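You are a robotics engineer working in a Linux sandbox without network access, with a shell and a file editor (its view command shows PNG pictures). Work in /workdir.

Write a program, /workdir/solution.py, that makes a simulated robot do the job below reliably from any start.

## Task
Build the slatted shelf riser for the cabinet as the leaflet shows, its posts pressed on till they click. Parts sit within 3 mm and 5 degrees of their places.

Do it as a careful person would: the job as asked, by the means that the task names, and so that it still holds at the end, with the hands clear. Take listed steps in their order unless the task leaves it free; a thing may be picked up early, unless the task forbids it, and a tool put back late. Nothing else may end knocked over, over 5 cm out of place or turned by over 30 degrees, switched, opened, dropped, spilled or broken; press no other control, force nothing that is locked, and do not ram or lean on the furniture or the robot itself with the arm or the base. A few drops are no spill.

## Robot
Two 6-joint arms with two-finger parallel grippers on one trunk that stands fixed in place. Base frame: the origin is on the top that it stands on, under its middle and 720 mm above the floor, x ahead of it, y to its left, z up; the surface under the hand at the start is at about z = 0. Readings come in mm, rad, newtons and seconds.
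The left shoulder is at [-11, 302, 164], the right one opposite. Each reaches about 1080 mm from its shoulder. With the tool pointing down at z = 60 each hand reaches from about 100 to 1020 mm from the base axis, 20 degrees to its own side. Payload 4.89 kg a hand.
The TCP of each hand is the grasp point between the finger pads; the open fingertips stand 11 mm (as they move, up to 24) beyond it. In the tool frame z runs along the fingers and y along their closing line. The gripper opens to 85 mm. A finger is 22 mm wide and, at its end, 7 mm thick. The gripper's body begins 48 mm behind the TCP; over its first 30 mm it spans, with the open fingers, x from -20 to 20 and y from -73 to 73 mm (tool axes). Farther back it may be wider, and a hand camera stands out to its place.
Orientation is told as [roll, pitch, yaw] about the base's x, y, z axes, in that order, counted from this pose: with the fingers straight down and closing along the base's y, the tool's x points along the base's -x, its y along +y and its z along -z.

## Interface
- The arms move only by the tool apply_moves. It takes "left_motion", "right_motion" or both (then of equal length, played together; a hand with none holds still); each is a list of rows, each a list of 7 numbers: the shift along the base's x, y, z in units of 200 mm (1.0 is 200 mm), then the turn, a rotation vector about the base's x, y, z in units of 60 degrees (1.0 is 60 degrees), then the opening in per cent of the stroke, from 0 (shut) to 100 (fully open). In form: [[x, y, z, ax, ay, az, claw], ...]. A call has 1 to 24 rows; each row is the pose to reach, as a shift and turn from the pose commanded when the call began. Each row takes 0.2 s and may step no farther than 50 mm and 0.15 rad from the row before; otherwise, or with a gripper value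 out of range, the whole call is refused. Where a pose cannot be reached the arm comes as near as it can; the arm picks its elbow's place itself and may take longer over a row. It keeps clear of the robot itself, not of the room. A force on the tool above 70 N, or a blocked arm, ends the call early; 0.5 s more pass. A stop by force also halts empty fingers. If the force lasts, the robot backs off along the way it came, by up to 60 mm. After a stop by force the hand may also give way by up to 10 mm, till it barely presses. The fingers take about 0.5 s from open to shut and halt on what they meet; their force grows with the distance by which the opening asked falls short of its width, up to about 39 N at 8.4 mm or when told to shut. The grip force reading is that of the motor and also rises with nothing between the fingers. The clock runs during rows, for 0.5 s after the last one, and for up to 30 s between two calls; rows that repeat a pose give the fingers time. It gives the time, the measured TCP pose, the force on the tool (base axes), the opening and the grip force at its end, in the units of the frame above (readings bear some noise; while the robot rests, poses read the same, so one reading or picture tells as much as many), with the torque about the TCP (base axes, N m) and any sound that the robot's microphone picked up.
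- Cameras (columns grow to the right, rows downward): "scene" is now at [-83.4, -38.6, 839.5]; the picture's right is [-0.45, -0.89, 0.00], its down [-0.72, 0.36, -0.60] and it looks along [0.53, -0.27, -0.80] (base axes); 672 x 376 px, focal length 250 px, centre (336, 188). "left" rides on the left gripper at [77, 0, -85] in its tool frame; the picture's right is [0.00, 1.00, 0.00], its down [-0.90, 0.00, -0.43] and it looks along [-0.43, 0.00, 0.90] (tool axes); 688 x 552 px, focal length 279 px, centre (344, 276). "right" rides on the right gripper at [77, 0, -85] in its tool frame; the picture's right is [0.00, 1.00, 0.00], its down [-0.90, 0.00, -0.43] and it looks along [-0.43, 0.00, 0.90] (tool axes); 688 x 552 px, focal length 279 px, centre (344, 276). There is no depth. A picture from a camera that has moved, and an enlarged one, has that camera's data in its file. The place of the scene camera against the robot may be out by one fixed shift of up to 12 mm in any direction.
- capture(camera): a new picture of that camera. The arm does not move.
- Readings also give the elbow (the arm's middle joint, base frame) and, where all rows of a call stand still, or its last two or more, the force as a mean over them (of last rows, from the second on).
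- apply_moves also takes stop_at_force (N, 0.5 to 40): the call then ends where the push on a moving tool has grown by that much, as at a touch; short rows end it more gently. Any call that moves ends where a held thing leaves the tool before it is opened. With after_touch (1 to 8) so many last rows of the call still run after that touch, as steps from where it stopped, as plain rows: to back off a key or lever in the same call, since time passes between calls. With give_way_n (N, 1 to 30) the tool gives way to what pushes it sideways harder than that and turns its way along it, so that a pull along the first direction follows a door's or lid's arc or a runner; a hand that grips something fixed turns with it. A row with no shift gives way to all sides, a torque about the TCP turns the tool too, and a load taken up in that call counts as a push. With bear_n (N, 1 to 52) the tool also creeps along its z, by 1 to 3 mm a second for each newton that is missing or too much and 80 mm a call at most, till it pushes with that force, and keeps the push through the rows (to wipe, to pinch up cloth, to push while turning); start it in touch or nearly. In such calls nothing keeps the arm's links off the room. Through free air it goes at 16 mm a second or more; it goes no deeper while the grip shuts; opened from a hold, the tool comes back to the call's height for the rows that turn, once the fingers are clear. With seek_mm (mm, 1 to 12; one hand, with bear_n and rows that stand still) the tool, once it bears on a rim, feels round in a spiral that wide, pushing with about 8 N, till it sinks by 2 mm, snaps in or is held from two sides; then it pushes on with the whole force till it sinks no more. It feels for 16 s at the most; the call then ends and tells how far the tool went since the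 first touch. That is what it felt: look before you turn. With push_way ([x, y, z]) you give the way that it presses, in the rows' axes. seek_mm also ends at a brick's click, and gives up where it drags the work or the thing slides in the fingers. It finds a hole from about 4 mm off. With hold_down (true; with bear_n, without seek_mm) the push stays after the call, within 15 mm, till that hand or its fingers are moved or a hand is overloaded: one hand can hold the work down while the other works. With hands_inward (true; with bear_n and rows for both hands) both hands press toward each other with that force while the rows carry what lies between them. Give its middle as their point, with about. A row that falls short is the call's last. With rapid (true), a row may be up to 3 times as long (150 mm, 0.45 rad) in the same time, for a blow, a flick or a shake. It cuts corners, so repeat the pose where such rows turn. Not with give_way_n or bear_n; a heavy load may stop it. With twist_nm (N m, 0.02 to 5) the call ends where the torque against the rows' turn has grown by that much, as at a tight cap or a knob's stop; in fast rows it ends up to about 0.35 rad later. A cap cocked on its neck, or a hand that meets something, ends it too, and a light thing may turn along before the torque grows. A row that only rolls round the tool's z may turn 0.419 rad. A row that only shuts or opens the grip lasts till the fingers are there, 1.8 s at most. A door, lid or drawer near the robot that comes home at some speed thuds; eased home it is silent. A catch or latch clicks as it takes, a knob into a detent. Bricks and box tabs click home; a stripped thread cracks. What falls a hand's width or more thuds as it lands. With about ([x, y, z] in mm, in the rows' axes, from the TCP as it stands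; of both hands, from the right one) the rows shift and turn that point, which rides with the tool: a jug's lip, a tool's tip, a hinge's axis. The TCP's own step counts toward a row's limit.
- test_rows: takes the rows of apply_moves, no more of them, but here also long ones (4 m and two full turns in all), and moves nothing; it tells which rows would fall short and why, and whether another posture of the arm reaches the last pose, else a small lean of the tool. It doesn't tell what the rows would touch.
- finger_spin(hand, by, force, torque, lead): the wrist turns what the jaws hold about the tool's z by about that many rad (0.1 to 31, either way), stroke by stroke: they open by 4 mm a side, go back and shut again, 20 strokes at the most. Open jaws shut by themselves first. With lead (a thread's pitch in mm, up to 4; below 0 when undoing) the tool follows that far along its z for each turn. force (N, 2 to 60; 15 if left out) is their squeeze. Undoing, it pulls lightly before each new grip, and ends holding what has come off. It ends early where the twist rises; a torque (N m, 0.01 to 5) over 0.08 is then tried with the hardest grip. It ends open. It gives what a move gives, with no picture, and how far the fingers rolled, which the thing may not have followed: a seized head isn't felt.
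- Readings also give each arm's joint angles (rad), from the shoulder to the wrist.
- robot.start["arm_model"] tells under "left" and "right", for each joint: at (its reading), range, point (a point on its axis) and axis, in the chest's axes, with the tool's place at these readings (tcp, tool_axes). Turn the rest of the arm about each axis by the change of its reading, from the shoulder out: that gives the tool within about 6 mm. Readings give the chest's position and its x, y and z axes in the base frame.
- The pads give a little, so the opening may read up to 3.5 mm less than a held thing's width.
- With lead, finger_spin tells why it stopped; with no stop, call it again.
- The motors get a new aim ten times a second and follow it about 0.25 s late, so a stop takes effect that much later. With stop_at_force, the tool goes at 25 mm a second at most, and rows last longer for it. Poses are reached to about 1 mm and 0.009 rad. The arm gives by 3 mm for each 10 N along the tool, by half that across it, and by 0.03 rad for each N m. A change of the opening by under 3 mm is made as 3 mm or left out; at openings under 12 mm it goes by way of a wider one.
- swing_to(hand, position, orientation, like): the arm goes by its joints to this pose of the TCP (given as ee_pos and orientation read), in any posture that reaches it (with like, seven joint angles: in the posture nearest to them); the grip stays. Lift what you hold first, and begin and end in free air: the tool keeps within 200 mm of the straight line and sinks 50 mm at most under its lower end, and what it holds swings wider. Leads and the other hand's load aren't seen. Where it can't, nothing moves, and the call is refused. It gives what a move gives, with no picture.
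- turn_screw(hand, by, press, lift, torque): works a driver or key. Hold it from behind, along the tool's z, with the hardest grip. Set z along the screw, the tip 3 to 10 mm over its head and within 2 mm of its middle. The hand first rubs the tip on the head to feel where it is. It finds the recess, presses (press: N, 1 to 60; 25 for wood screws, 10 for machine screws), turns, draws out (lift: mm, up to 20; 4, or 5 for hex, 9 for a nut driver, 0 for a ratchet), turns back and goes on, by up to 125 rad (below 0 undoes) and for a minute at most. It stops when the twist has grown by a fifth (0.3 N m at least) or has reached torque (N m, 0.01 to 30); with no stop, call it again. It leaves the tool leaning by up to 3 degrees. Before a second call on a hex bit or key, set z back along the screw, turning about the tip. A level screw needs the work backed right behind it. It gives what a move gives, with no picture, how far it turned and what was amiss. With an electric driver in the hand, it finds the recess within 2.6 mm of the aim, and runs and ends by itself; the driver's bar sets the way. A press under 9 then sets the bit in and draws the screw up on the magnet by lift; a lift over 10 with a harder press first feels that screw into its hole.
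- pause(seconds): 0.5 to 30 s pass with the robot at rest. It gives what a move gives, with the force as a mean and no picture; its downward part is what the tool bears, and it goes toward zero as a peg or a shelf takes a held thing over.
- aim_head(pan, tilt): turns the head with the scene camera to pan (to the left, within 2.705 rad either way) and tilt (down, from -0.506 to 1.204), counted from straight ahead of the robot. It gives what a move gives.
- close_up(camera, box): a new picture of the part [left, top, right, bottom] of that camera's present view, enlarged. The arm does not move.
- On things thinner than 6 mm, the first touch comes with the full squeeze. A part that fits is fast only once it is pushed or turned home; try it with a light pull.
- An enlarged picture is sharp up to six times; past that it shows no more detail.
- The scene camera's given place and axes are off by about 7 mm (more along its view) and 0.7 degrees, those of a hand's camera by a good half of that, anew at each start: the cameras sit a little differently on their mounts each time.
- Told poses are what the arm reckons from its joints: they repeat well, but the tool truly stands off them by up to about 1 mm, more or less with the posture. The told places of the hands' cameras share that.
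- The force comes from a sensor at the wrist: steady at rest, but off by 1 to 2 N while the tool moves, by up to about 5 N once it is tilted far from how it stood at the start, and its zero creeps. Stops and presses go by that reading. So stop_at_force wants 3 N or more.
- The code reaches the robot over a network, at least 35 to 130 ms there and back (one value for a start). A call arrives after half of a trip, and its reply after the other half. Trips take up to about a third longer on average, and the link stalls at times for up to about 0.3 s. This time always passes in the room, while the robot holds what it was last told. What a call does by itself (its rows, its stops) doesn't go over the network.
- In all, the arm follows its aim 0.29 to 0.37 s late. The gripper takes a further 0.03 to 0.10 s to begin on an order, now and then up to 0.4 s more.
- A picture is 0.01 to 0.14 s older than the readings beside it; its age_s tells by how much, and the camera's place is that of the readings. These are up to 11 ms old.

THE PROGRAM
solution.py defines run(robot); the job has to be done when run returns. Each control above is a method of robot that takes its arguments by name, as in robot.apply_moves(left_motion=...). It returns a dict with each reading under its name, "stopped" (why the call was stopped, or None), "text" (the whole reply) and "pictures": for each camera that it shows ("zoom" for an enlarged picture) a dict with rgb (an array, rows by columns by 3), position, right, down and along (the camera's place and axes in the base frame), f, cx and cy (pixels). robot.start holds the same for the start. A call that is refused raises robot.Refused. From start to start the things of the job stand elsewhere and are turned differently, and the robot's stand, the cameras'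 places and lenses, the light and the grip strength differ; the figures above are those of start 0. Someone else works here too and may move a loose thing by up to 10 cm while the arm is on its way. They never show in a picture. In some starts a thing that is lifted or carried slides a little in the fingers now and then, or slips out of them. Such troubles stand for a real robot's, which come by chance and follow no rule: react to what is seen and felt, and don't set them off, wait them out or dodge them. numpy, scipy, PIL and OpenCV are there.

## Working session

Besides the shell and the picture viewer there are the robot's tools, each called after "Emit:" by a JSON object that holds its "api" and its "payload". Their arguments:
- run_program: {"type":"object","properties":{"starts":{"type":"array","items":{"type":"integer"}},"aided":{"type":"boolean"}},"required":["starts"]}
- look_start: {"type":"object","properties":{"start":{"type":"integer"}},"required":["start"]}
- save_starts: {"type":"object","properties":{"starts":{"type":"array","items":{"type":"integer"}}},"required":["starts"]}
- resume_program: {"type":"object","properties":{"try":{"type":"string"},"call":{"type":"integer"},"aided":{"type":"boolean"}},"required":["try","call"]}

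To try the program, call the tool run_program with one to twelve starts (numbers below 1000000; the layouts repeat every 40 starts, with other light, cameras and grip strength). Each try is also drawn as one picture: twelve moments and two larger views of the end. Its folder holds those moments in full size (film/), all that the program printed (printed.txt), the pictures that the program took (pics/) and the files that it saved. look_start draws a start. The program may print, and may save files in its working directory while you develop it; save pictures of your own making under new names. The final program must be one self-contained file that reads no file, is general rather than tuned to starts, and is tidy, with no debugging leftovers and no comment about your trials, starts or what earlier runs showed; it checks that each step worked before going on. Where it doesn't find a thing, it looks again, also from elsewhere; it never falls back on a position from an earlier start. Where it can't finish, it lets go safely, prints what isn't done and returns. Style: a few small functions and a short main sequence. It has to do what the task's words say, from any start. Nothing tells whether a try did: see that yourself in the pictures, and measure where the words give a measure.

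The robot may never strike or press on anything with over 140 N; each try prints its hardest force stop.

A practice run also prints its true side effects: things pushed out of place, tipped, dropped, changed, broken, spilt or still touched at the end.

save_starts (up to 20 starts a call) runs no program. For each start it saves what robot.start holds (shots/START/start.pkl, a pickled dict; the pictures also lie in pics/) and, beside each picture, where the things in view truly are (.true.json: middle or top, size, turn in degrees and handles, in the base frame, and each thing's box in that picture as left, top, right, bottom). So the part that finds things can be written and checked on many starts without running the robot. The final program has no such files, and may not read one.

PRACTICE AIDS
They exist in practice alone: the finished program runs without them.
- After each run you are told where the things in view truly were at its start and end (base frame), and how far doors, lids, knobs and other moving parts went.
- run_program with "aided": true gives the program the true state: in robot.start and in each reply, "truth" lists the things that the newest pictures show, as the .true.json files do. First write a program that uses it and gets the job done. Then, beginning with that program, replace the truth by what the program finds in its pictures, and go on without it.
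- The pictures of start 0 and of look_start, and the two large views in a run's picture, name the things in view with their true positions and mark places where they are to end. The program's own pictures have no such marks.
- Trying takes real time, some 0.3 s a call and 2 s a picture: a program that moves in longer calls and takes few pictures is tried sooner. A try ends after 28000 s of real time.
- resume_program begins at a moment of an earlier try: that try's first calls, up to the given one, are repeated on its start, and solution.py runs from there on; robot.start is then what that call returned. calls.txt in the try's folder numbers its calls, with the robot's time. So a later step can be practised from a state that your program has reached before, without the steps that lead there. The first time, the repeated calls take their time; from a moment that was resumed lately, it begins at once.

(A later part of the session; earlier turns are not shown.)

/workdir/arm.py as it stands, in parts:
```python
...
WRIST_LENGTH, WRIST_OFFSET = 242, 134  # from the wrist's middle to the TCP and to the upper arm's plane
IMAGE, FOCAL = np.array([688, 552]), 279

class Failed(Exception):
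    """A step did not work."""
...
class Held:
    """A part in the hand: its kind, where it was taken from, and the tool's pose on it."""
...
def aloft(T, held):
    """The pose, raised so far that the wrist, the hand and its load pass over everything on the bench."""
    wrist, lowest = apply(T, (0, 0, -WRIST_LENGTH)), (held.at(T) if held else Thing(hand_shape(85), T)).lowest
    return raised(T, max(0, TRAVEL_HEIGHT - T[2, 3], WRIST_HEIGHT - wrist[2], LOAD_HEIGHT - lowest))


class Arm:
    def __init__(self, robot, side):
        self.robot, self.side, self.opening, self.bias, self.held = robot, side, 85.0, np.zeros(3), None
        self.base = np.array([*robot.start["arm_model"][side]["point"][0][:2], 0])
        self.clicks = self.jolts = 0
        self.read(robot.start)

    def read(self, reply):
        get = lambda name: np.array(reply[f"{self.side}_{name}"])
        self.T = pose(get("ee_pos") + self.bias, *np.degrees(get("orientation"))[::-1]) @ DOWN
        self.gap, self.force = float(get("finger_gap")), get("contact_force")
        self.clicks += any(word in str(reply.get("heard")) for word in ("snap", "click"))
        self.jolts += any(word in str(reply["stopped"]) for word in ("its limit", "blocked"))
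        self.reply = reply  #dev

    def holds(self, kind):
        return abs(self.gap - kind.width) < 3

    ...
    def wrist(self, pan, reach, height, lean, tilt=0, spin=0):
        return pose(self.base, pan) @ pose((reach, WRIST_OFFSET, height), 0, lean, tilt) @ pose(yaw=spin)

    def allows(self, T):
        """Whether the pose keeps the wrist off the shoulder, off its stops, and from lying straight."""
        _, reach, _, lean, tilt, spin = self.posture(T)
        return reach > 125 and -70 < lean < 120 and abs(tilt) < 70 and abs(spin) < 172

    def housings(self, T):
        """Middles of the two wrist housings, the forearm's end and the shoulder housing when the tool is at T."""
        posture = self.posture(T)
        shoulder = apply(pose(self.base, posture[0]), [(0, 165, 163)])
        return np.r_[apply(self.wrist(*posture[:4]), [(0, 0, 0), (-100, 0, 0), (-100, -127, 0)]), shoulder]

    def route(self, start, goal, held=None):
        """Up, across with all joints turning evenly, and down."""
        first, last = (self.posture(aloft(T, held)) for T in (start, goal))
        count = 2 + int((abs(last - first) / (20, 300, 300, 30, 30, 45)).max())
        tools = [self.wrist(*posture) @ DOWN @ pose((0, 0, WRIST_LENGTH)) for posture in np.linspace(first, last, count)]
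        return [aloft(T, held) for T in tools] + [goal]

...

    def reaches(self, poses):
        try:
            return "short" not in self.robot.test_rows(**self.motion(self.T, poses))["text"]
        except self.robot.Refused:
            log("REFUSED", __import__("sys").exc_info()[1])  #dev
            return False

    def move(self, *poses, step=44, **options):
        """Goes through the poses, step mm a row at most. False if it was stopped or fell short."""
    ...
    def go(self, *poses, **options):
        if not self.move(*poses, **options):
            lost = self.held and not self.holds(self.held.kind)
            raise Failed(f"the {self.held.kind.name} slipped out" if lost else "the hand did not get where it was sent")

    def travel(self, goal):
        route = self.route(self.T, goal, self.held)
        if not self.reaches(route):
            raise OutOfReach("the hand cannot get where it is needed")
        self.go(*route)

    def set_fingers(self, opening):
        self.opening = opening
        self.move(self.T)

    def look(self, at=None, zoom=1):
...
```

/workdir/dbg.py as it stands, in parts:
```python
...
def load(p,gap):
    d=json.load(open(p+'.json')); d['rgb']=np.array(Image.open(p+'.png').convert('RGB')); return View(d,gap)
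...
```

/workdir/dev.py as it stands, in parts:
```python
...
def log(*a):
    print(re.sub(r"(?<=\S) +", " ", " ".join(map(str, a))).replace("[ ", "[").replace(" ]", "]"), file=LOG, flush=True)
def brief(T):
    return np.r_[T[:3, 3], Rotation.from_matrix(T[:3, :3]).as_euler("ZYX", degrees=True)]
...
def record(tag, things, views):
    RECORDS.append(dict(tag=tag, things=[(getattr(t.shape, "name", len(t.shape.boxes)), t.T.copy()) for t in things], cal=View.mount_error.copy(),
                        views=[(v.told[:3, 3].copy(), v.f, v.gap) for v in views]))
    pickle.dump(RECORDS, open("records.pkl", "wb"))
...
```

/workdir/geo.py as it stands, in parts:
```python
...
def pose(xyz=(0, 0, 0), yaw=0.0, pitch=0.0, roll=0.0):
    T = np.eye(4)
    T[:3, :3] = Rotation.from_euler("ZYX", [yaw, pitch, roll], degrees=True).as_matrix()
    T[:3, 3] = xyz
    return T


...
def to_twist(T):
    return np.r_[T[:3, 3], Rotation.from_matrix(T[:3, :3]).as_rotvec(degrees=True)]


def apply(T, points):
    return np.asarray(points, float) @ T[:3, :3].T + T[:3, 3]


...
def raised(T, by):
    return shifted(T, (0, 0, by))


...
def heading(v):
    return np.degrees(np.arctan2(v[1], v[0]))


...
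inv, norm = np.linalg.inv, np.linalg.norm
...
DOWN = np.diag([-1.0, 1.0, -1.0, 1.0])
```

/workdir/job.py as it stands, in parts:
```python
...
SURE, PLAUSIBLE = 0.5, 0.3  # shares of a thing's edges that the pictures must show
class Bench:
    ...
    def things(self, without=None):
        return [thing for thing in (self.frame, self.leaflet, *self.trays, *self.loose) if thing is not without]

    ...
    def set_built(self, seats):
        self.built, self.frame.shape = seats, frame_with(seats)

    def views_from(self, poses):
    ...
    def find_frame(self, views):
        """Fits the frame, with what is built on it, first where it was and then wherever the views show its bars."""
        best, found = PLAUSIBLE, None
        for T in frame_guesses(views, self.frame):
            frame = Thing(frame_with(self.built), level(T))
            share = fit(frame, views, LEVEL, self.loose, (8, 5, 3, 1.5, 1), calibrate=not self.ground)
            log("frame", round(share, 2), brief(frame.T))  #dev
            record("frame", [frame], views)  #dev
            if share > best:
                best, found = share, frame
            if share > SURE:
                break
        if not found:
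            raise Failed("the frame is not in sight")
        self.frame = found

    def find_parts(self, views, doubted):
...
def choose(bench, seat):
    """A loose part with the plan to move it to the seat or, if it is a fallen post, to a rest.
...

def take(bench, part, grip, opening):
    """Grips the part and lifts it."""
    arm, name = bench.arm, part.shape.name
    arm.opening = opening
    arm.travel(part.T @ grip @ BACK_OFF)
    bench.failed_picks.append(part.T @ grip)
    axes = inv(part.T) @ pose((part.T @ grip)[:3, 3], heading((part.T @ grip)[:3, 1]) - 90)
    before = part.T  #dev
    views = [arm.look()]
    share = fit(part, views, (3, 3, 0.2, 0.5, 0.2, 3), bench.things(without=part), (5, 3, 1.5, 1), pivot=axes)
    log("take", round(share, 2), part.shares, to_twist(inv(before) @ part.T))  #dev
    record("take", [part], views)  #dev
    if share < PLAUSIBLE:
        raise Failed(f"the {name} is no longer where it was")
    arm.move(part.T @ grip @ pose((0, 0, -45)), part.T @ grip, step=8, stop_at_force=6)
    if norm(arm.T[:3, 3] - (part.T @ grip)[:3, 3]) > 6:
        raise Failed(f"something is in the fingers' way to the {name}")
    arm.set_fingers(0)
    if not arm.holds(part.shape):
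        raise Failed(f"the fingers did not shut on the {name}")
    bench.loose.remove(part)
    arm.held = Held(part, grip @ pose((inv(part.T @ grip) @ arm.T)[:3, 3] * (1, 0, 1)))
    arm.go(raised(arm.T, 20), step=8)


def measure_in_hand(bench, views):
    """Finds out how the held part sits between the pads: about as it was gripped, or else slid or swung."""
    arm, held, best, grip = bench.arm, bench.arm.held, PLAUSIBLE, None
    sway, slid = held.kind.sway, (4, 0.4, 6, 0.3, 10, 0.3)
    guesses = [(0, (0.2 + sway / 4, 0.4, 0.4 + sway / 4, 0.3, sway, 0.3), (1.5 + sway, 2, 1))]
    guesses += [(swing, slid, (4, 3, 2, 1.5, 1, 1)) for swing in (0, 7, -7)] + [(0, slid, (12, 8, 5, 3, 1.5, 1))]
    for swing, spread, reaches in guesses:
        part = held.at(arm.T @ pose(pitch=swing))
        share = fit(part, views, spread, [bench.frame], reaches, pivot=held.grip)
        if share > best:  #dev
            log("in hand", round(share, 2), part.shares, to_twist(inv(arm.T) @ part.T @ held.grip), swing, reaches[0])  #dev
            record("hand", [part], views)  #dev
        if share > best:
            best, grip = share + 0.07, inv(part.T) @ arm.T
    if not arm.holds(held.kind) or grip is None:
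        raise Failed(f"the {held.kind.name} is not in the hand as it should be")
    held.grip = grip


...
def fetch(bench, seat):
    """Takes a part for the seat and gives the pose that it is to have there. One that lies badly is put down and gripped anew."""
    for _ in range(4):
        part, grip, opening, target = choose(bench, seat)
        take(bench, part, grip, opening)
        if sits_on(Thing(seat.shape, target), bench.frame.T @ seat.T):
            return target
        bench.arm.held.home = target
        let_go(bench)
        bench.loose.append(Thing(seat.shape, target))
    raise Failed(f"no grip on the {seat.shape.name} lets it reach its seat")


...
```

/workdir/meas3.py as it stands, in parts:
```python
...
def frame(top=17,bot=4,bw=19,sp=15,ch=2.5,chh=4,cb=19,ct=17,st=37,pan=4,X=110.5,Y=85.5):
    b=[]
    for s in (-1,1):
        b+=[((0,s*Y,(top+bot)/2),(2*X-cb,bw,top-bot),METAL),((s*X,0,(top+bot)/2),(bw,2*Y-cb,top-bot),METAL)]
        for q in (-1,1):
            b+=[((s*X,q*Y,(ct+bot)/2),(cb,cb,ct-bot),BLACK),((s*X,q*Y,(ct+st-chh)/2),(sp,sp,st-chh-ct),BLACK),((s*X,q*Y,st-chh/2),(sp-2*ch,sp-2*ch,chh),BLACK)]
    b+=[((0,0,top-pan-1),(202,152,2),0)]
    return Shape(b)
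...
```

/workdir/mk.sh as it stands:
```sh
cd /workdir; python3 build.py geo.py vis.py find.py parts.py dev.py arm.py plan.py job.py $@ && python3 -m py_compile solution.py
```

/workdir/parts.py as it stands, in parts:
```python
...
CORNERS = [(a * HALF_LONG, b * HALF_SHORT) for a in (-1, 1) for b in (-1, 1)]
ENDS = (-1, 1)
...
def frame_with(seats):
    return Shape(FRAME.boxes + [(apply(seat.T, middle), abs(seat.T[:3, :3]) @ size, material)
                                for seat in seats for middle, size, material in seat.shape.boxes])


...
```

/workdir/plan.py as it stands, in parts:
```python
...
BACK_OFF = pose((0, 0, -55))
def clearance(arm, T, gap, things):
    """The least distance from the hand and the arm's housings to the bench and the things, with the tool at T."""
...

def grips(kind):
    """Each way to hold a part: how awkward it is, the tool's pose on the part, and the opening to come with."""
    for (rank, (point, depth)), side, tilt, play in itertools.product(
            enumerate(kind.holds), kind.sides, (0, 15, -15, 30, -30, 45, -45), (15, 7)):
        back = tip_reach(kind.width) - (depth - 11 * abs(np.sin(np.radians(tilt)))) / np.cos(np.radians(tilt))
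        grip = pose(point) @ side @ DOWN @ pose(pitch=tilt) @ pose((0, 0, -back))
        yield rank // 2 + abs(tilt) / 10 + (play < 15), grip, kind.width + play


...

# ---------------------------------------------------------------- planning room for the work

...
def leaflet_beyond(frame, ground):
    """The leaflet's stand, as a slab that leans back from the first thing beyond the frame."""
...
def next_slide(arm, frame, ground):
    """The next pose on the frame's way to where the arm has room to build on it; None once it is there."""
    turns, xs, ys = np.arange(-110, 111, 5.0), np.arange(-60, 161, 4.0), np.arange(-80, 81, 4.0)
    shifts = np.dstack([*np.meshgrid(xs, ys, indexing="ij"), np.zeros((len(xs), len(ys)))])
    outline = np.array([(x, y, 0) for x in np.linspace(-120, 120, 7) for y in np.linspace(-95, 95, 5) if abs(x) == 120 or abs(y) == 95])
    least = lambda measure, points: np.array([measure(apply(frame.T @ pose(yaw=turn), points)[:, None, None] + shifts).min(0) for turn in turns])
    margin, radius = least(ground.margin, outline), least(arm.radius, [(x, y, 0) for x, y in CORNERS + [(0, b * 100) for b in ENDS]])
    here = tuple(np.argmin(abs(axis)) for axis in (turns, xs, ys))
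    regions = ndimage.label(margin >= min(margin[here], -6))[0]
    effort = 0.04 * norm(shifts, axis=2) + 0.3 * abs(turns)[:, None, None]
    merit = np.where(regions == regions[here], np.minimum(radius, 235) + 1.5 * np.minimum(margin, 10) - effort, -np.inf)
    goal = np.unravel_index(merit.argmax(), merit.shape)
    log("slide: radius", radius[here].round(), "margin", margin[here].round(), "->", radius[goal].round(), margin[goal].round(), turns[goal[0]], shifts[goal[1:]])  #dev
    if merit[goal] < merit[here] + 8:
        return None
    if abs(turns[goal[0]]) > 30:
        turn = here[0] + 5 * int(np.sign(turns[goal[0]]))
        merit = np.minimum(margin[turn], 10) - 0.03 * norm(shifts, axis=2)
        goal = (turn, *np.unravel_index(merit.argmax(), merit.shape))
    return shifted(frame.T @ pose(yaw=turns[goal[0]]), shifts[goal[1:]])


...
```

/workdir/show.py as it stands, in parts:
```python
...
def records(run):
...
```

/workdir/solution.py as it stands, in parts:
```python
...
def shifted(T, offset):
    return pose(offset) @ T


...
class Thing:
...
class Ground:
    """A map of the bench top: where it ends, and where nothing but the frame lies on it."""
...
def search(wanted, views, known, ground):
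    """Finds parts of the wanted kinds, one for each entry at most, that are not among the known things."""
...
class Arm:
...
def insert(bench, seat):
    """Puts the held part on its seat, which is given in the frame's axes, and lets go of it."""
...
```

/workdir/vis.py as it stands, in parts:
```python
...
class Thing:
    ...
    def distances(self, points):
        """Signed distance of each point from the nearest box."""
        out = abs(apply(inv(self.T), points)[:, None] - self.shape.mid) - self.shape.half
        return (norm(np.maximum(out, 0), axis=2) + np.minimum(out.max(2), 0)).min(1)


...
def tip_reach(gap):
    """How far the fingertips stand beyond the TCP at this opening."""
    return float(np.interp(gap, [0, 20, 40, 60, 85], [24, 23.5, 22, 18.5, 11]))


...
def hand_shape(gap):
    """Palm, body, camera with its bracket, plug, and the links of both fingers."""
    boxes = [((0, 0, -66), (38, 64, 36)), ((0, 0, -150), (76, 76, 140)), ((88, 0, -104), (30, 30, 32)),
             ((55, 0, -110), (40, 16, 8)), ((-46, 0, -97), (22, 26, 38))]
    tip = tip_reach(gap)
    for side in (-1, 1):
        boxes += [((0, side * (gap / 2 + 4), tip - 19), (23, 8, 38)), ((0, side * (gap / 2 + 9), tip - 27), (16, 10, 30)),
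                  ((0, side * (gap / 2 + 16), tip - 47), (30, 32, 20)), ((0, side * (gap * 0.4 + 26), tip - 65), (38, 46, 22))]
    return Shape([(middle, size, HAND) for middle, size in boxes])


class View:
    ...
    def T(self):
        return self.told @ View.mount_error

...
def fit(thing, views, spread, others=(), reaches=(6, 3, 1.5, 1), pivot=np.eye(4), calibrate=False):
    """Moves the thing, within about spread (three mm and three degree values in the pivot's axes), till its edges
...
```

View /tmp/o.png

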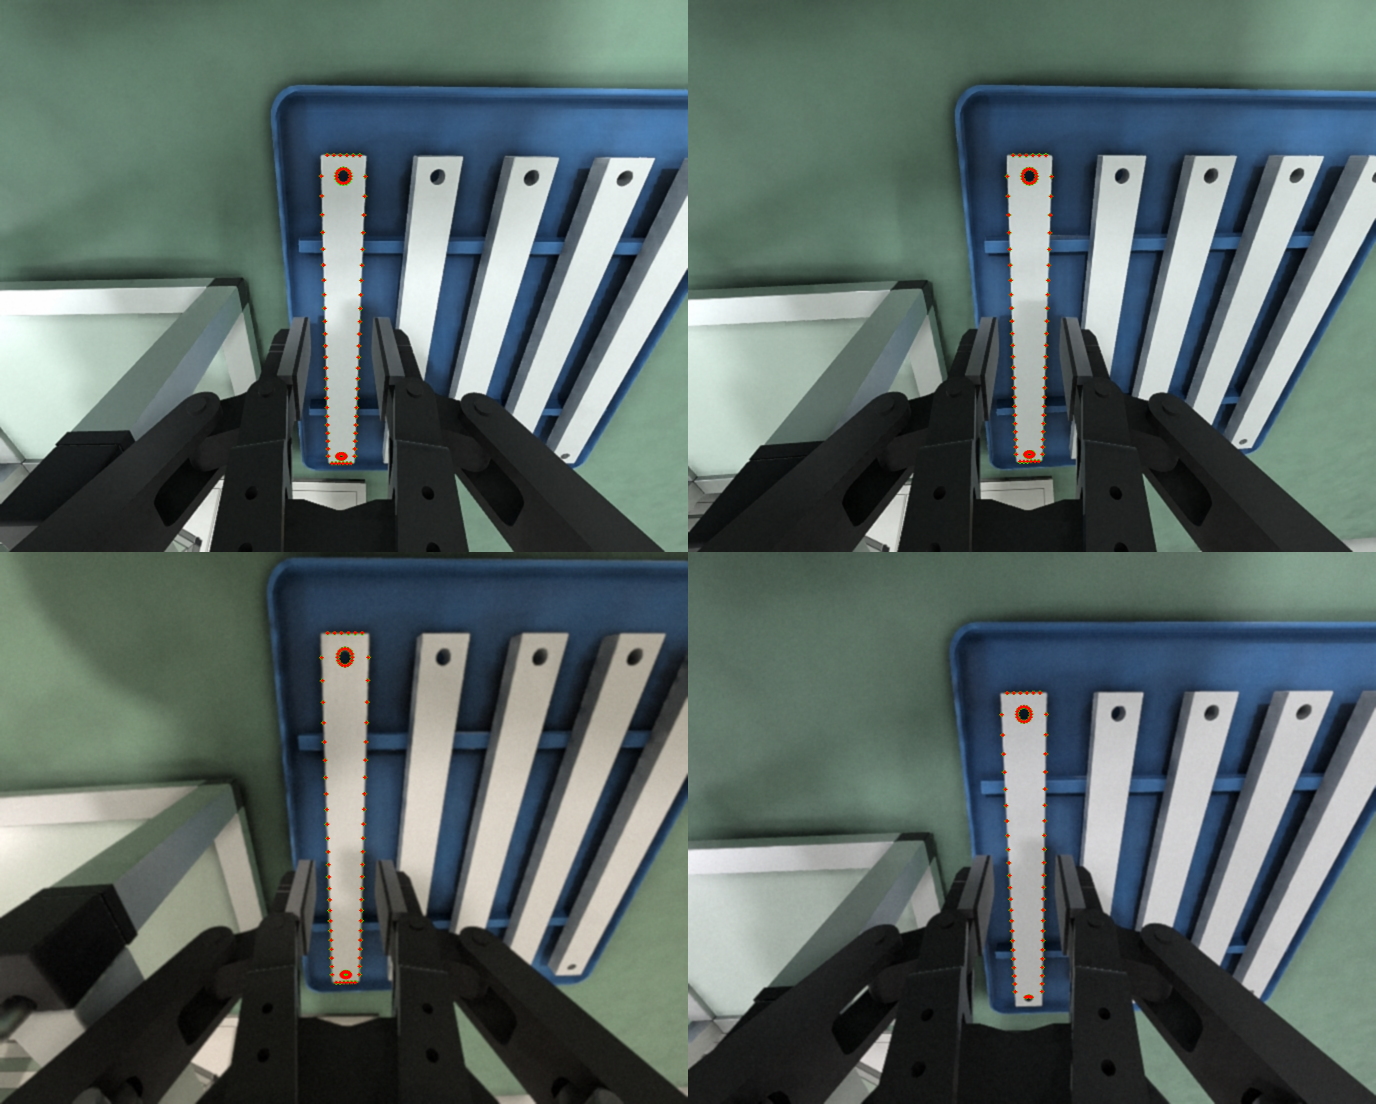

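```bash
cd /workdir
python3 - <<'E'
import glob,re,pickle,numpy as np
from parts import *
best={}
for d in sorted(glob.glob('runs/0*_start*')):
    n=int(d[5:8]); s=int(d.split('start')[1])
    if n<13: continue
    try: L=open(d+'/log.txt').read()
    except: continue
    m=re.findall(r'^frame [\d.]+ \[(.*?)\]',L,flags=re.M)
    if not m: continue
    v=np.array(m[-1].split(),float); T=pose(v[:3],v[3])
    P=apply(T,[(x,y,0) for x,y in CORNERS])-(60,-420,0)
    r=norm(P[:,:2],axis=1); b=np.degrees(np.arctan2(P[:,1],P[:,0])); o=np.argsort(r)[:2]
    tos=np.array([x.split()[:3] for x in re.findall(r'^  r t=\S+ to \[(.*?)\]',L,flags=re.M)],float)
    full='rail' in ''.join(re.findall(r'===== \w+',L))
    sl=re.findall(r'slide: (.*)',L)
    if full or s%40 not in best or not best[s%40][0]:
        best[s%40]=(full,f"{s%40:2d} run{n} {'full' if full else 'post'} frame {v[[0,1,3]].round()} near posts r {r[o].round()} bearing {b[o].round()} blocked {L.count('was blocked')} | {sl[-1][:45] if sl else ''}")
for k in sorted(best): print(best[k][1])
E
```

```text
 0 run16 full frame [ 376. -476.   91.] near posts r [235. 286.] bearing [ 13. -36.] blocked 0 | radius 223.0 margin 9.0 -> 227.0 7.0 0.0 [4. 
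 1 run16 full frame [ 379. -443.  178.] near posts r [222. 231.] bearing [ 17. -27.] blocked 0 | radius 221.0 margin 15.0 -> 230.0 9.0 0.0 [8.
 2 run13 full frame [ 384. -402. -174.] near posts r [225. 236.] bearing [ 24. -19.] blocked 0 | radius 225.0 margin 10.0 -> 233.0 9.0 -5.0 [4
 3 run16 full frame [ 390. -455.   91.] near posts r [253. 288.] bearing [ 17. -31.] blocked 0 | radius 234.0 margin 26.0 -> 237.0 22.0 0.0 [4
 4 run16 full frame [ 390. -462.   90.] near posts r [253. 288.] bearing [ 16. -32.] blocked 0 | radius 234.0 margin 13.0 -> 236.0 13.0 0.0 [0
 5 run18 full frame [ 395. -434.   -0.] near posts r [236. 245.] bearing [ 18. -24.] blocked 0 | radius 236.0 margin 12.0 -> 236.0 12.0 0.0 [0
 6 run18 full frame [ 373. -458.   94.] near posts r [230. 280.] bearing [ 17. -33.] blocked 0 | radius 216.0 margin 13.0 -> 220.0 10.0 0.0 [4
 7 run18 full frame [ 313. -378.   89.] near posts r [179. 229.] bearing [-22.  42.] blocked 0 | radius 159.0 margin 10.0 -> 163.0 8.0 0.0 [4.
 8 run18 full frame [ 391. -452.   91.] near posts r [257. 286.] bearing [ 18. -30.] blocked 0 | radius 233.0 margin 41.0 -> 237.0 41.0 0.0 [4
 9 run18 full frame [ 391. -457.   93.] near posts r [249. 295.] bearing [ 16. -31.] blocked 0 | radius 234.0 margin 21.0 -> 235.0 17.0 0.0 [0
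10 run18 full frame [ 390. -466.   91.] near posts r [251. 292.] bearing [ 15. -33.] blocked 0 | radius 234.0 margin 12.0 -> 238.0 12.0 0.0 [4
11 run15 full frame [ 385. -576.  172.] near posts r [234. 304.] bearing [-14. -48.] blocked 0 | radius 233.0 margin 12.0 -> 235.0 12.0 0.0 [0
12 run18 full frame [ 379. -507.   90.] near posts r [234. 307.] bearing [  6. -40.] blocked 0 | radius 233.0 margin 25.0 -> 237.0 24.0 0.0 [4
13 run18 full frame [ 358. -476.   90.] near posts r [219. 271.] bearing [ 14. -38.] blocked 0 | radius 205.0 margin 8.0 -> 204.0 10.0 0.0 [0.
14 run15 full frame [ 378. -551.   91.] near posts r [232. 337.] bearing [ -5. -46.] blocked 0 | radius 232.0 margin 33.0 -> 236.0 32.0 0.0 [4
16 run18 full frame [ 375. -517.   88.] near posts r [235. 303.] bearing [  4. -42.] blocked 0 | radius 235.0 margin 21.0 -> 238.0 21.0 0.0 [4
17 run18 full frame [ 392. -395.   90.] near posts r [260. 282.] bearing [-19.  29.] blocked 0 | radius 233.0 margin 19.0 -> 237.0 19.0 0.0 [4
18 run15 full frame [ 357. -495.   88.] near posts r [218. 277.] bearing [ 10. -41.] blocked 0 | radius 209.0 margin 7.0 -> 209.0 7.0 0.0 [0. 
19 run18 full frame [ 385. -481.  169.] near posts r [235. 238.] bearing [-32.  11.] blocked 0 | radius 235.0 margin 14.0 -> 237.0 13.0 0.0 [0
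20 run18 full frame [ 392. -457.   91.] near posts r [255. 289.] bearing [ 17. -31.] blocked 0 | radius 234.0 margin 34.0 -> 238.0 30.0 0.0 [4
21 run19 full frame [ 397. -466.   -3.] near posts r [236. 254.] bearing [ 11. -29.] blocked 0 | radius 234.0 margin 9.0 -> 235.0 9.0 0.0 [0. 
22 run13 full frame [ 389. -460.   87.] near posts r [262. 278.] bearing [ 17. -31.] blocked 0 | radius 231.0 margin 19.0 -> 235.0 15.0 0.0 [4
23 run19 full frame [ 389. -465.   83.] near posts r [267. 273.] bearing [ 16. -32.] blocked 0 | radius 232.0 margin 9.0 -> 236.0 13.0 0.0 [4.
24 run23 full frame [ 382. -508.   92.] near posts r [233. 314.] bearing [  5. -40.] blocked 0 | radius 233.0 margin 25.0 -> 237.0 25.0 0.0 [4
25 run21 post frame [ 378. -552.   91.] near posts r [232. 338.] bearing [ -6. -46.] blocked 0 | radius 232.0 margin 27.0 -> 236.0 27.0 0.0 [4
26 run15 full frame [ 387. -462.   97.] near posts r [235. 303.] bearing [ 14. -32.] blocked 0 | radius 234.0 margin 14.0 -> 238.0 14.0 0.0 [4
27 run23 full frame [ 331. -464.   90.] near posts r [198. 240.] bearing [ 20. -40.] blocked 2 | radius 176.0 margin 12.0 -> 185.0 7.0 0.0 [8.
28 run15 full frame [ 392. -450.   90.] near posts r [259. 284.] bearing [ 18. -30.] blocked 0 | radius 234.0 margin 21.0 -> 238.0 17.0 0.0 [4
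29 run16 full frame [ 389. -462.   92.] near posts r [248. 294.] bearing [ 15. -32.] blocked 0 | radius 234.0 margin 20.0 -> 235.0 16.0 0.0 [0
30 run23 full frame [ 393. -446.   91.] near posts r [258. 286.] bearing [ 19. -29.] blocked 0 | radius 233.0 margin 22.0 -> 237.0 18.0 0.0 [4
31 run21 post frame [ 388. -463.   96.] near posts r [240. 300.] bearing [ 14. -32.] blocked 0 | radius 235.0 margin 10.0 -> 238.0 11.0 0.0 [4
32 run21 post frame [ 390. -460.   91.] near posts r [253. 289.] bearing [ 16. -32.] blocked 0 | radius 234.0 margin 27.0 -> 238.0 28.0 0.0 [4
33 run23 full frame [ 395. -441.   92.] near posts r [259. 287.] bearing [ 19. -28.] blocked 0 | radius 235.0 margin 24.0 -> 235.0 24.0 0.0 [0
34 run16 full frame [ 404. -418.   90.] near posts r [280. 283.] bearing [-23.  24.] blocked 0 | radius 244.0 margin 9.0 -> 240.0 10.0 0.0 [-4
35 run21 post frame [ 391. -458.   91.] near posts r [255. 288.] bearing [ 16. -31.] blocked 0 | radius 235.0 margin 10.0 -> 239.0 14.0 0.0 [4
36 run15 full frame [ 385. -430.   -2.] near posts r [231. 231.] bearing [ 20. -24.] blocked 0 | radius 231.0 margin 10.0 -> 231.0 10.0 0.0 [0
37 run15 full frame [ 392. -461.   91.] near posts r [255. 291.] bearing [ 16. -32.] blocked 0 | radius 234.0 margin 22.0 -> 238.0 22.0 0.0 [4
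39 run16 full frame [ 359. -379.   89.] near posts r [222. 263.] bearing [-18.  35.] blocked 0 | radius 203.0 margin 9.0 -> 202.0 10.0 0.0 [0.
```

```bash
cd /workdir; python3 - <<'E'
def sub(f,a,b):
    s=open(f).read(); assert s.count(a)==1,(f,a,s.count(a)); open(f,'w').write(s.replace(a,b))
sub('vis.py','''    """Palm, body, camera with its bracket, plug, and the links of both fingers."""
    boxes = [((0, 0, -66), (38, 64, 36)), ((0, 0, -150), (76, 76, 140)), ((88, 0, -104), (30, 30, 32)),
             ((55, 0, -110), (40, 16, 8)), ((-46, 0, -97), (22, 26, 38))]
''','''    """Palm, knuckles, body, camera with its bracket, plug, and the links of both fingers."""
    boxes = [((0, 0, -66), (38, 64, 36)), ((0, 0, -71), (32, 129 + 0.22 * gap, 32)), ((0, 0, -150), (76, 76, 140)),
             ((88, 0, -104), (30, 30, 32)), ((55, 0, -110), (40, 16, 8)), ((-46, 0, -97), (22, 26, 38))]
''')
sub('arm.py','''IMAGE, FOCAL''','''SHOULDER = [(radius * np.sin(angle), out, 163 - radius * np.cos(angle))  # the underside of its housing, at no pan
            for out, radius in ((150, 59), (175, 59), (195, 56), (209, 35)) for angle in np.linspace(-1.5, 1.5, 13)]
IMAGE, FOCAL''')
sub('arm.py','''        self.clicks = self.jolts = 0
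''','''        self.clicks, self.jolts, self.obstacle = 0, 0, None
''')
sub('arm.py','''        """Middles of the two wrist housings, the forearm's end and the shoulder housing when the tool is at T."""
        posture = self.posture(T)
        shoulder = apply(pose(self.base, posture[0]), [(0, 165, 163)])
        return np.r_[apply(self.wrist(*posture[:4]), [(0, 0, 0), (-100, 0, 0), (-100, -127, 0)]), shoulder]
''','''        """Middles of the two wrist housings and the forearm's end when the tool is at T."""
        return apply(self.wrist(*self.posture(T)[:4]), [(0, 0, 0), (-100, 0, 0), (-100, -127, 0)])

    def brushes(self, poses):
        """Whether the shoulder's housing would meet the obstacle on the way through the poses."""
        pans = [self.posture(T)[0] for T in (self.T, *poses)]
        room = [self.obstacle.distances(apply(pose(self.base, pan), SHOULDER)).min()
                for pan in (pans[0], *np.linspace(min(pans), max(pans), 40))]
        return min(room) < min(room[0] - 1, 0)
''')
sub('arm.py','''    def reaches(self, poses):
        try:
''','''    def reaches(self, poses):
        if self.obstacle and self.brushes(poses):
            log("  r brushes")  #dev
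            return False
        try:
''')
sub('job.py','''        self.built, self.frame.shape = seats, frame_with(seats)
''','''        self.built, self.frame.shape, self.arm.obstacle = seats, frame_with(seats), self.frame
''')
sub('job.py','''        self.frame = found
''','''        self.frame = self.arm.obstacle = found
''')
s=open('plan.py').read()
a=s.index('def grips(kind):'); b=s.index('# ---------------------------------------------------------------- planning room')
s=s[:a]+'''def has_room(arm, T, gap, things, margin):
    """Whether the hand is free at T, and with a little more to spare on its ways there from behind and from above."""
    ways = [T @ BACK_OFF] + [raised(start, height) for height in (25, 55, 85) for start in (T, T @ BACK_OFF)]
    return (clearance(arm, T, gap, things) >= margin
            and all(clearance(arm, way, gap, things) >= min(margin + 2, 3) for way in ways))


class Grip:
    """A way to hold a part. The hand comes with this opening to the pose `come` on the part, and then has it at `hold`:
    where it comes canted to one side to get past something, the part rolls flat against the pads as they shut."""

    def __init__(self, kind, point, depth, side, tilt, cant, play):
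        back = tip_reach(kind.width) - (depth - 11 * abs(np.sin(np.radians(tilt)))) / np.cos(np.radians(tilt))
        self.hold, self.come = (pose(point) @ side @ DOWN @ pose(pitch=tilt, roll=roll) @ pose((0, 0, -back)) for roll in (0, cant))
        self.opening, self.effort = kind.width + play, abs(tilt) / 10 + abs(cant) / 7 + (play < 15)


@functools.cache
def grips(kind):
    """Each way to hold a part, and how awkward it is."""
    slants = [(0, 0)] + [(a * tilt, 0) for tilt in (15, 30, 45) for a in ENDS] + [(0, a * cant) for cant in (7, 14, 21) for a in ENDS]
    ways = itertools.product(enumerate(kind.holds), kind.sides, slants, (15, 7))
    return [(rank // 2, Grip(kind, *hold, side, *slant, play)) for (rank, hold), side, slant, play in ways]


def rank_transfers(arm, part, places, failed_picks):
    """Each grip and pose of the part in one of the places that the wrist allows, the handiest first."""
    kind, options = part.shape, []
    for (cost, grip), place, twin in itertools.product(grips(kind), places, kind.twins):
        pick, put = part.T @ grip.come, place @ twin @ grip.hold
        if pick[2, 2] < -0.6 and -put[2, 2] > np.cos(np.radians(kind.lean)) and arm.allows(pick) and arm.allows(put):
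            out_of_view = abs(apply(inv(grip.hold), kind.ends)[:, 0].max() - 95)
            cost += grip.effort + 0.5 * pick[0, 0] + 0.7 * put[0, 0] + 4 * pick[2, 2] - 6 * place[2, 2] + 0.015 * out_of_view
            cost += sum(max(0, 6 - norm(pick[:3, 3] - T[:3, 3]) / 5) for T in failed_picks)
            options.append((cost, grip, place @ twin))
    return [option[1:] for option in sorted(options, key=lambda option: option[0])]


def plan_transfer(arm, part, places, things, failed_picks):
    """The handiest grip and final pose of the part that are free and in reach all the way."""
    options = rank_transfers(arm, part, places, failed_picks)
    for margin, (grip, target) in itertools.product((3, 0.5, -2), options):
        pick, put = part.T @ grip.come, target @ grip.hold
        if (clearance(arm, pick, grip.opening, [part]) >= min(margin, 1) and has_room(arm, pick, grip.opening, things, margin)
                and has_room(arm, put, part.shape.width + 8, things, margin)):
            carry = arm.route(pick, raised(put, -5), Held(part, grip.hold))
            path = arm.route(arm.T, pick @ BACK_OFF) + [pick] + carry + [put @ BACK_OFF, aloft(put @ BACK_OFF, None)]
            if arm.reaches(path):
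                log("plan", part.shape.name, margin, len(path), "grip", brief(grip.come @ DOWN).round(), grip.opening, "pick", brief(pick @ DOWN).round(), "put", brief(put @ DOWN).round(), arm.posture(put).round(), "z", target[2, 3].round())  #dev
                return grip, target
            log("  r no way", brief(grip.come @ DOWN).round(), arm.posture(pick).round(), arm.posture(put).round())  #dev
    log("NO PLAN", part.shape.name, brief(part.T))  #dev
    return None


'''+s[b:]
open('plan.py','w').write(s)
sub('plan.py','''    here = tuple(''','''    swept = least(lambda posts: np.maximum(arm.radius(posts), 150 - (posts - arm.base)[..., 1]), [(x, y, 0) for x, y in CORNERS])
    here = tuple(''')
sub('plan.py','''    merit = np.where(regions == regions[here], np.minimum(radius, 235) + 1.5 * np.minimum(margin, 10) - effort, -np.inf)
''','''    merit = np.minimum(radius, 235) + 3 * np.minimum(swept, 226) + 1.5 * np.minimum(margin, 10) + 6 * np.minimum(margin, 5)
    merit = np.where(regions == regions[here], merit - effort, -np.inf)
''')
sub('plan.py','''radius[here].round(), "margin", margin[here].round(), "->", radius[goal].round(),''','''radius[here].round(), swept[here].round(), "margin", margin[here].round(), "->", radius[goal].round(), swept[goal].round(),''')
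s=open('job.py').read()
a=s.index('def take('); b=s.index('def measure_in_hand')
s=s[:a]+'''def take(bench, part, grip):
    """Grips the part and lifts it."""
    arm, name, pick = bench.arm, part.shape.name, part.T @ grip.come
    arm.opening = grip.opening
    arm.travel(pick @ BACK_OFF)
    bench.failed_picks.append(pick)
    axes = inv(part.T) @ pose(pick[:3, 3], heading(pick[:3, 1]) - 90)
    before = part.T  #dev
    views = [arm.look()]
    share = fit(part, views, (3, 3, 0.2, 0.5, 0.2, 3), bench.things(without=part), (5, 3, 1.5, 1), pivot=axes)
    log("take", round(share, 2), part.shares, to_twist(inv(before) @ part.T))  #dev
    record("take", [part], views)  #dev
    if share < PLAUSIBLE:
        raise Failed(f"the {name} is no longer where it was")
    pick = part.T @ grip.come
    arm.move(pick @ pose((0, 0, -45)), pick, step=8, stop_at_force=6)
    if norm(arm.T[:3, 3] - pick[:3, 3]) > 6:
        raise Failed(f"something is in the hand's way to the {name}")
    arm.set_fingers(0)
    if not arm.holds(part.shape):
        raise Failed(f"the fingers did not shut on the {name}")
    bench.loose.remove(part)
    arm.held = Held(part, grip.hold @ pose((inv(pick) @ arm.T)[:3, 3] * (1, 0, 1)))
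    arm.go(raised(arm.T, 20), step=8)


'''+s[b:]
open('job.py','w').write(s)
sub('job.py','''        part, grip, opening, target = choose(bench, seat)
        take(bench, part, grip, opening)
''','''        part, grip, target = choose(bench, seat)
        take(bench, part, grip)
''')
E
cat t_lie.py | head -40; ls runs/018_start47 runs/013_start2; grep -h "^loose\|^fixed" runs/018_start47/log.txt | head -3 | cut -c1-700
```

```text
import os; os.chdir('/tmp'); import sys; sys.path.insert(0,'/workdir')
import solution as S, pickle, numpy as np, time, json, glob
from solution import pose, Thing, apply, inv
S.LOG=open('/dev/null','w')
class R:
    start=pickle.load(open('/workdir/shots/16/start.pkl','rb'))
arm=S.Arm(R(),'right')
arm.reaches=lambda path: all(arm.posture(T)[1]>165 for T in path)
rng=np.random.default_rng(int(sys.argv[1]))
runs=[r for r in sorted(glob.glob('/workdir/runs/01[68]*'))]
for n in range(int(sys.argv[2])):
    run=runs[rng.integers(len(runs))]
    Rec=pickle.load(open(run+'/records.pkl','rb'))
    loose=next(r for r in Rec if r['tag']=='loose')['things']
    F=[r for r in Rec if r['tag']=='frame'][-1]['things'][0][1]
    posts=[T for k,T in loose if k=='post']; rails=[Thing(S.RAIL,T) for k,T in loose if k=='rail']
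    c=np.mean([T[:3,3] for T in posts],0); yaw=S.wrap(S.heading(posts[0][:3,0]),90)
    tray=Thing(S.TRAY,S.level(pose(c,yaw)@pose((0,-60,0))))
    leaf=Thing(S.Shape([((40,0,141),(80,450,282),3)]),pose((F[0,3]+135,F[1,3],0),pitch=20))
    seats=sorted(S.SEATS[:4],key=lambda seat: apply(F,seat.place)@(-1,0.3,0))
    frame=Thing(S.frame_with(seats[:3]),F)
    while True:
        p=posts[rng.integers(4)][:3,3]; a=rng.uniform(0,360); flip=rng.random()<0.15
        T=pose((p[0]+rng.normal()*8,p[1]+rng.normal()*8,13.5),a)@pose((55,0,0),pitch=-90 if flip else 90)
        part=Thing(S.POST,T)
        if all(t.distances(apply(T,S.POST.points)).min()>0 for t in rails+[frame]): break
    if tray.distances(apply(T,S.POST.points)).min()<0: part.T=S.raised(T,6)
    things=[frame,tray,leaf]+rails; out=[]; t=time.time()
    for k in range(4):
        places=[F@seats[3].T]+[S.shifted(X,F[:3,3]) for X in S.RESTS]
        plan=S.plan_transfer(arm,part,places[1:] if part.T[2,2]<0.9 else places[:1],things,[])
        if not plan: out.append('NONE'); break
        g,o,tg=plan; i=int(np.argmin([min(abs(tg-P@tw).max() for tw in S.QUARTERS) for P in places]))
        room=min(S.clearance(arm,part.T@g,o,things+[part]),S.clearance(arm,tg@g,27,things))
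        out.append(f"place{i} th{np.degrees(np.arccos(-g[2,2])):.0f} z{g[2,3]:.0f} room{room:.0f}")
        if i==0: break
        part=Thing(S.POST,tg)
    print(run[-7:],T[:2,3].round(),round(a),out,round(time.time()-t),flush=True)
runs/013_start2:
calls.txt
film
film.png
free.png
log.txt
pics
printed.txt
records.pkl
solution.py

runs/018_start47:
calls.txt
film
film.png
free.png
log.txt
pics
printed.txt
records.pkl
solution.py
fixed [array([419., -399., 0.]), array([240., -678., 0.]), array([242., -120., 0.])] [[40. 37.5 141.]]
loose post[190,-589,53,-2,0,0](0.56,0.6) post[290,-649,53,90,0,0](0.69,0.7) post[190,-649,53,89,0,0](0.62,0.5) post[290,-589,54,1,0,0](0.85,0.7) slat[240,-119,19,0,0,2](0.97,0.0) slat[240,-25,19,0,0,1](0.97,0.0) slat[240,-72,19,0,0,1](0.92,0.0) slat[240,-166,19,180,0,-1](0.8,0.0) slat[240,-213,19,180,0,-1](0.83,0.0) rail[323,-820,24,7,0,-1](0.82,1.9) rail[295,-709,31,175,0,1](0.74,2.0)
loose rail[295,-709,31,175,-1,0](0.75,4.2)
```

```bash
cd /workdir; sed -i 's/\[part\]) >= min(margin, 1)/[part]) >= min(margin, 2)/' plan.py; sh mk.sh; cat > t_lay.py <<'E'
import os; os.chdir('/tmp'); import sys; sys.path.insert(0,'/workdir')
import solution as S, pickle, numpy as np, time, glob, re, cv2
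from solution import pose, Thing, apply, inv
S.LOG=open('/dev/null','w')
class R: start=pickle.load(open('/workdir/shots/16/start.pkl','rb'))
runs={}
for d in sorted(glob.glob('/workdir/runs/0*_start*')):
    if int(d.split('/')[-1][:3])>=13 and os.path.exists(d+'/records.pkl') and os.path.exists(d+'/free.png') and 'fixed' in open(d+'/log.txt').read(): runs[int(d.split('start')[-1])%40]=d
def layout(k):
    d=runs[k]; Rec=pickle.load(open(d+'/records.pkl','rb')); i=next(i for i,r in enumerate(Rec) if r['tag']=='loose')
    loose=[Thing(dict(post=S.POST,rail=S.RAIL,slat=S.SLAT)[n],T) for n,T in Rec[i]['things']]
    frame=Thing(S.FRAME,[r for r in Rec[:i] if r['tag']=='frame'][-1]['things'][0][1])
    g=S.Ground.__new__(S.Ground); g.distance=(cv2.imread(d+'/free.png',0)[::-1].astype(float)-100)/4
    fx=re.findall(r'array\(\[(.*?)\]\)',re.search('^fixed.*',open(d+'/log.txt').read(),re.M)[0])
    trays=[Thing(S.TRAY,pose((v[0],v[1],0),v[2])) for v in (np.array(x.split(','),float) for x in fx[1:])]
    return frame,g,S.leaflet_beyond(frame,g),trays,loose
def trial(k,lag,rng,verbose=False):
    frame,g,leaf,trays,loose=layout(k)
    arm=S.Arm(R(),'right'); arm.obstacle=frame; arm.T=pose((340,-430,320))@S.DOWN
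    arm.reaches=lambda path: not arm.brushes(path) and all(arm.posture(T)[1]>(150 if T[2,2]<-0.99 else 178) for T in path)
    for n in range(14):
        goal=S.next_slide(arm,frame,g)
        if goal is None: break
        frame.T=S.shifted(goal@pose(yaw=rng.normal()*lag/3),[*rng.normal(size=2)*lag*(n<2),0])
    P=apply(frame.T,[(x,y,0) for x,y in S.CORNERS])-arm.base; r=np.hypot(P[:,0],P[:,1]); o=np.argsort(r)[:2]
    out=[f"{k} n{n} {S.brief(frame.T)[[0,1,3]].round().astype(int)} r{r[o].round().astype(int)} b{np.degrees(np.arctan2(P[o,1],P[o,0])).round().astype(int)}"]
    built=[]
    for kind in (S.POST,S.RAIL,S.SLAT):
        for seat in sorted([s for s in S.SEATS if s.shape is kind],key=lambda seat: apply(frame.T,seat.place)@(-1,0.3,0)):
            for part in sorted([p for p in loose if p.shape is kind],key=lambda p: arm.radius(p.place)-500*p.T[2,2]-10*p.place[2]):
                things=[frame,leaf,*trays,*[p for p in loose if p is not part]]
                plan=S.plan_transfer(arm,part,[frame.T@seat.T],things,[])
                if plan: break
                out.append(f'{kind.name}:skip')
            else: return ' '.join(out+['NONE'])
            grip,tg=plan; loose.remove(part); built.append(seat)
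            m=next(m for m in (3,0.5,-2) if S.has_room(arm,part.T@grip.come,grip.opening,things,m) and S.has_room(arm,tg@grip.hold,kind.width+8,things,m))
            cant=np.linalg.norm(S.to_twist(inv(grip.hold)@grip.come)[3:]); tilt=np.degrees(np.arccos(-(tg@grip.hold)[2,2]))
            if m<3 or cant>1 or tilt>5 or verbose: out.append(f"{kind.name}{len(built)}(m{m} c{cant:.0f} t{tilt:.0f} x{grip.hold[0,3]:.0f})")
            frame.shape=S.frame_with(built); arm.T=S.aloft(tg@grip.hold,None)
    return ' '.join(out)
if __name__=='__main__':
    for k in [int(a) for a in sys.argv[2:]] or sorted(runs):
        t=time.time(); print(trial(k,float(sys.argv[1]),np.random.default_rng(k)),round(time.time()-t),flush=True) if k in runs else None
E
(python3 t_lay.py 0 $(seq 0 19) > /tmp/a.txt 2>&1 &  python3 t_lay.py 0 $(seq 20 39) > /tmp/b.txt 2>&1; wait); cat /tmp/a.txt /tmp/b.txt
```

```text
0 n1 [ 379 -474   90] r[240 285] b[ 14 -35] 7
1 n1 [ 380 -440  177] r[226 228] b[ 18 -26] 7
2 n1 [ 389 -410 -178] r[234 235] b[ 23 -20] rail6(m3 c0 t90 x-4) slat11(m3 c7 t0 x-15) 20
3 n1 [ 393 -455   91] r[257 288] b[ 17 -30] 9
4 n1 [ 392 -461   90] r[257 289] b[ 16 -32] 9
5 n1 [ 395 -435    0] r[236 245] b[ 18 -24] 7
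6 n1 [ 375 -459   95] r[230 286] b[ 16 -33] 9
7 n1 [ 319 -387   89] r[189 227] b[-24  40] post3(m3 c0 t15 x5) slat11(m3 c0 t15 x-51) 20
8 n1 [ 393 -451   90] r[260 285] b[ 18 -30] 11
9 n1 [ 392 -457   92] r[252 293] b[ 16 -31] 9
10 n1 [ 387 -461   90] r[252 285] b[ 16 -32] 9
11 n1 [ 386 -570  172] r[234 300] b[-12 -47] NONE 6
12 n1 [ 376 -505   90] r[232 302] b[  6 -40] slat7(m3 c7 t0 x-15) 11
13 n1 [ 359 -455   90] r[226 258] b[ 20 -34] 10
14 n1 [ 380 -550   90] r[235 336] b[ -5 -46] rail6(m3 c0 t90 x25) 9
16 n1 [ 377 -516   87] r[238 303] b[  4 -42] rail6(m3 c7 t90 x-20) 9
17 n1 [ 394 -395   90] r[263 283] b[-19  29] 10
18 n3 [ 357 -456   89] r[227 254] b[ 20 -35] slat7(m3 c7 t0 x15) 10
19 n1 [ 385 -482  169] r[235 238] b[-32  11] 6
20 n1 [ 393 -455   90] r[259 287] b[ 17 -30] 9
21 n1 [ 393 -458   -3] r[233 248] b[ 13 -28] 7
22 n1 [ 392 -462   88] r[260 285] b[ 16 -32] 9
23 n1 [ 396 -451   85] r[274 275] b[-29  18] 10
24 n1 [ 384 -507   92] r[236 313] b[  5 -40] slat7(m3 c14 t0 x-15) 12
25 n1 [ 380 -550   90] r[235 336] b[ -5 -46] slat7(m3 c7 t0 x-15) 10
26 n1 [ 391 -449   97] r[242 301] b[ 17 -30] rail5(m3 c0 t90 x-20) rail6(m3 c0 t90 x-20) 9
27 n1 [ 337 -409   91] r[217 226] b[-27  32] slat7(m3 c7 t0 x-45) 16
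28 n1 [ 394 -449   89] r[263 283] b[ 18 -29] rail6(m3 c7 t90 x20) 12
29 n1 [ 391 -462   91] r[253 292] b[ 15 -32] rail6(m3 c0 t90 x-20) 9
30 n1 [ 393 -446   91] r[259 286] b[ 19 -29] slat7(m3 c7 t0 x-15) 10
31 n1 [ 390 -462   95] r[243 300] b[ 15 -32] 8
32 n1 [ 392 -459   90] r[256 288] b[ 16 -31] slat7(m3 c7 t0 x-15) 11
33 n0 [ 394 -440   93] r[258 287] b[ 20 -28] slat7(m3 c14 t0 x-15) 11
34 n1 [ 391 -463   90] r[255 290] b[ 15 -32] rail6(m3 c7 t90 x20) 8
35 n1 [ 393 -456   90] r[259 287] b[ 17 -31] 10
36 n1 [ 384 -430   -2] r[230 230] b[ 20 -24] 7
37 n1 [ 392 -459   90] r[257 289] b[ 16 -31] rail5(m3 c0 t90 x20) rail6(m3 c0 t90 x-20) slat7(m3 c7 t0 x-15) 12
39 n1 [ 360 -389   88] r[226 261] b[-20  33] rail6(m3 c7 t90 x-20) 11
```

```bash
cd /workdir; grep -v "^  [rl] " runs/015_start11/log.txt | grep "^loose\|FAILED\|=====" | cut -c1-520 | head -14
```

```text
loose post[255,-742,54,91,0,0](0.88,0.7) post[355,-738,53,4,0,0](0.8,0.5) post[258,-801,54,89,0,0](0.77,0.4) post[357,-798,53,2,0,0](0.75,0.4) slat[307,-314,19,0,0,1](0.89,0.0) slat[307,-174,19,0,0,1](0.98,0.0) slat[307,-361,19,180,0,-1](0.96,0.0) slat[307,-267,19,0,0,0](0.89,0.0) rail[311,-920,31,2,0,-2](0.73,2.2) rail[348,-864,31,172,0,1](0.76,3.1)
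===== post [482.62 -674.37 66.68]
===== post [506.06 -504.8 66.47]
===== post [264.19 -644.75 66.46]
===== post [287.29 -475.15 66.36]
===== rail [494.46 -589.83 126.13]
loose rail[348,-863,31,172,0,0](0.77,4.5)
===== rail [275.41 -560.18 126.12]
loose rail[311,-919,31,2,0,0](0.74,4.3)
===== slat [373.93 -654.38 140.53]
===== slat [379.17 -614.88 140.69]
===== slat [384.65 -575.18 140.74]
===== slat [389.75 -535.56 141.12]
===== slat [395.32 -495.78 141.27]
```

```bash
cd /workdir
python3 - <<'E'
import glob,json,numpy as np
for s in (78,70):
    P=[p[:-5] for p in sorted(glob.glob(f'runs/022_start{s}/pics/*.json')) if 'right' in p or 'zoom' in p]
    print(s,' '.join(f"{p.split('/')[-1][:3]}{'z' if 'zoom' in p else ''}:{np.array(json.load(open(p+'.json'))['position']).round().astype(int).tolist()}".replace(' ','') for p in P[:48 if s==78 else 40]))
E
```

```text
78 000:[130,-927,427] 005:[277,-850,414] 008:[275,-640,414] 012:[276,-430,414] 015:[276,-200,414] 019:[388,-530,330] 022:[311,-452,329] 026:[387,-376,329] 031:[384,-346,183] 044:[342,-404,328] 047:[342,-504,330] 052:[213,-639,232] 059:[382,-563,228] 060z:[382,-563,228] 076:[214,-700,232] 088:[275,-850,414] 092:[276,-640,414] 095:[276,-430,414] 098:[276,-200,413] 102:[338,-591,330] 105:[338,-691,329] 110:[313,-641,232] 117:[418,-346,228] 118z:[418,-346,228] 132:[314,-701,233] 139:[214,-536,228] 140z:[214,-536,228] 157:[276,-850,414] 160:[274,-640,414] 164:[276,-430,415] 167:[275,-199,414] 171:[236,20,414] 174:[135,-61,414] 177:[375,-150,414] 180:[276,-199,414] 184:[275,-430,414] 187:[396,-451,414] 190:[274,-639,414] 193:[396,-760,414] 196:[276,-850,415] 200:[136,-900,414] 204:[-161,-698,329] 207:[-162,-598,328] 213:[276,-850,415] 216:[275,-640,414] 219:[276,-430,415] 222:[276,-200,414] 226:[276,-200,415]
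70 000:[263,-518,354] 005:[275,-199,414] 008:[275,-431,414] 012:[276,-640,414] 015:[276,-850,414] 019:[361,-516,329] 022:[285,-440,329] 026:[362,-363,330] 032:[344,-548,182] 049:[341,-495,329] 052:[341,-394,330] 057:[204,-628,233] 065:[403,-556,227] 066z:[403,-556,227] 081:[202,-689,232] 093:[276,-200,413] 096:[275,-430,414] 100:[276,-640,414] 103:[276,-850,415] 107:[329,-683,329] 110:[328,-584,330] 115:[304,-631,233] 122:[398,-336,227] 123z:[398,-336,227] 138:[302,-691,232] 145:[233,-561,228] 146z:[233,-561,228] 159:[418,-472,329] 162:[418,-372,330] 166:[420,-418,186] 174:[392,-498,161] 184:[340,-396,329] 188:[340,-497,330] 193:[403,-408,202] 201:[324,-329,111] 209:[340,-396,329] 212:[340,-496,329] 216:[324,-481,241] 223:[226,-341,227] 224z:[226,-341,227]
```

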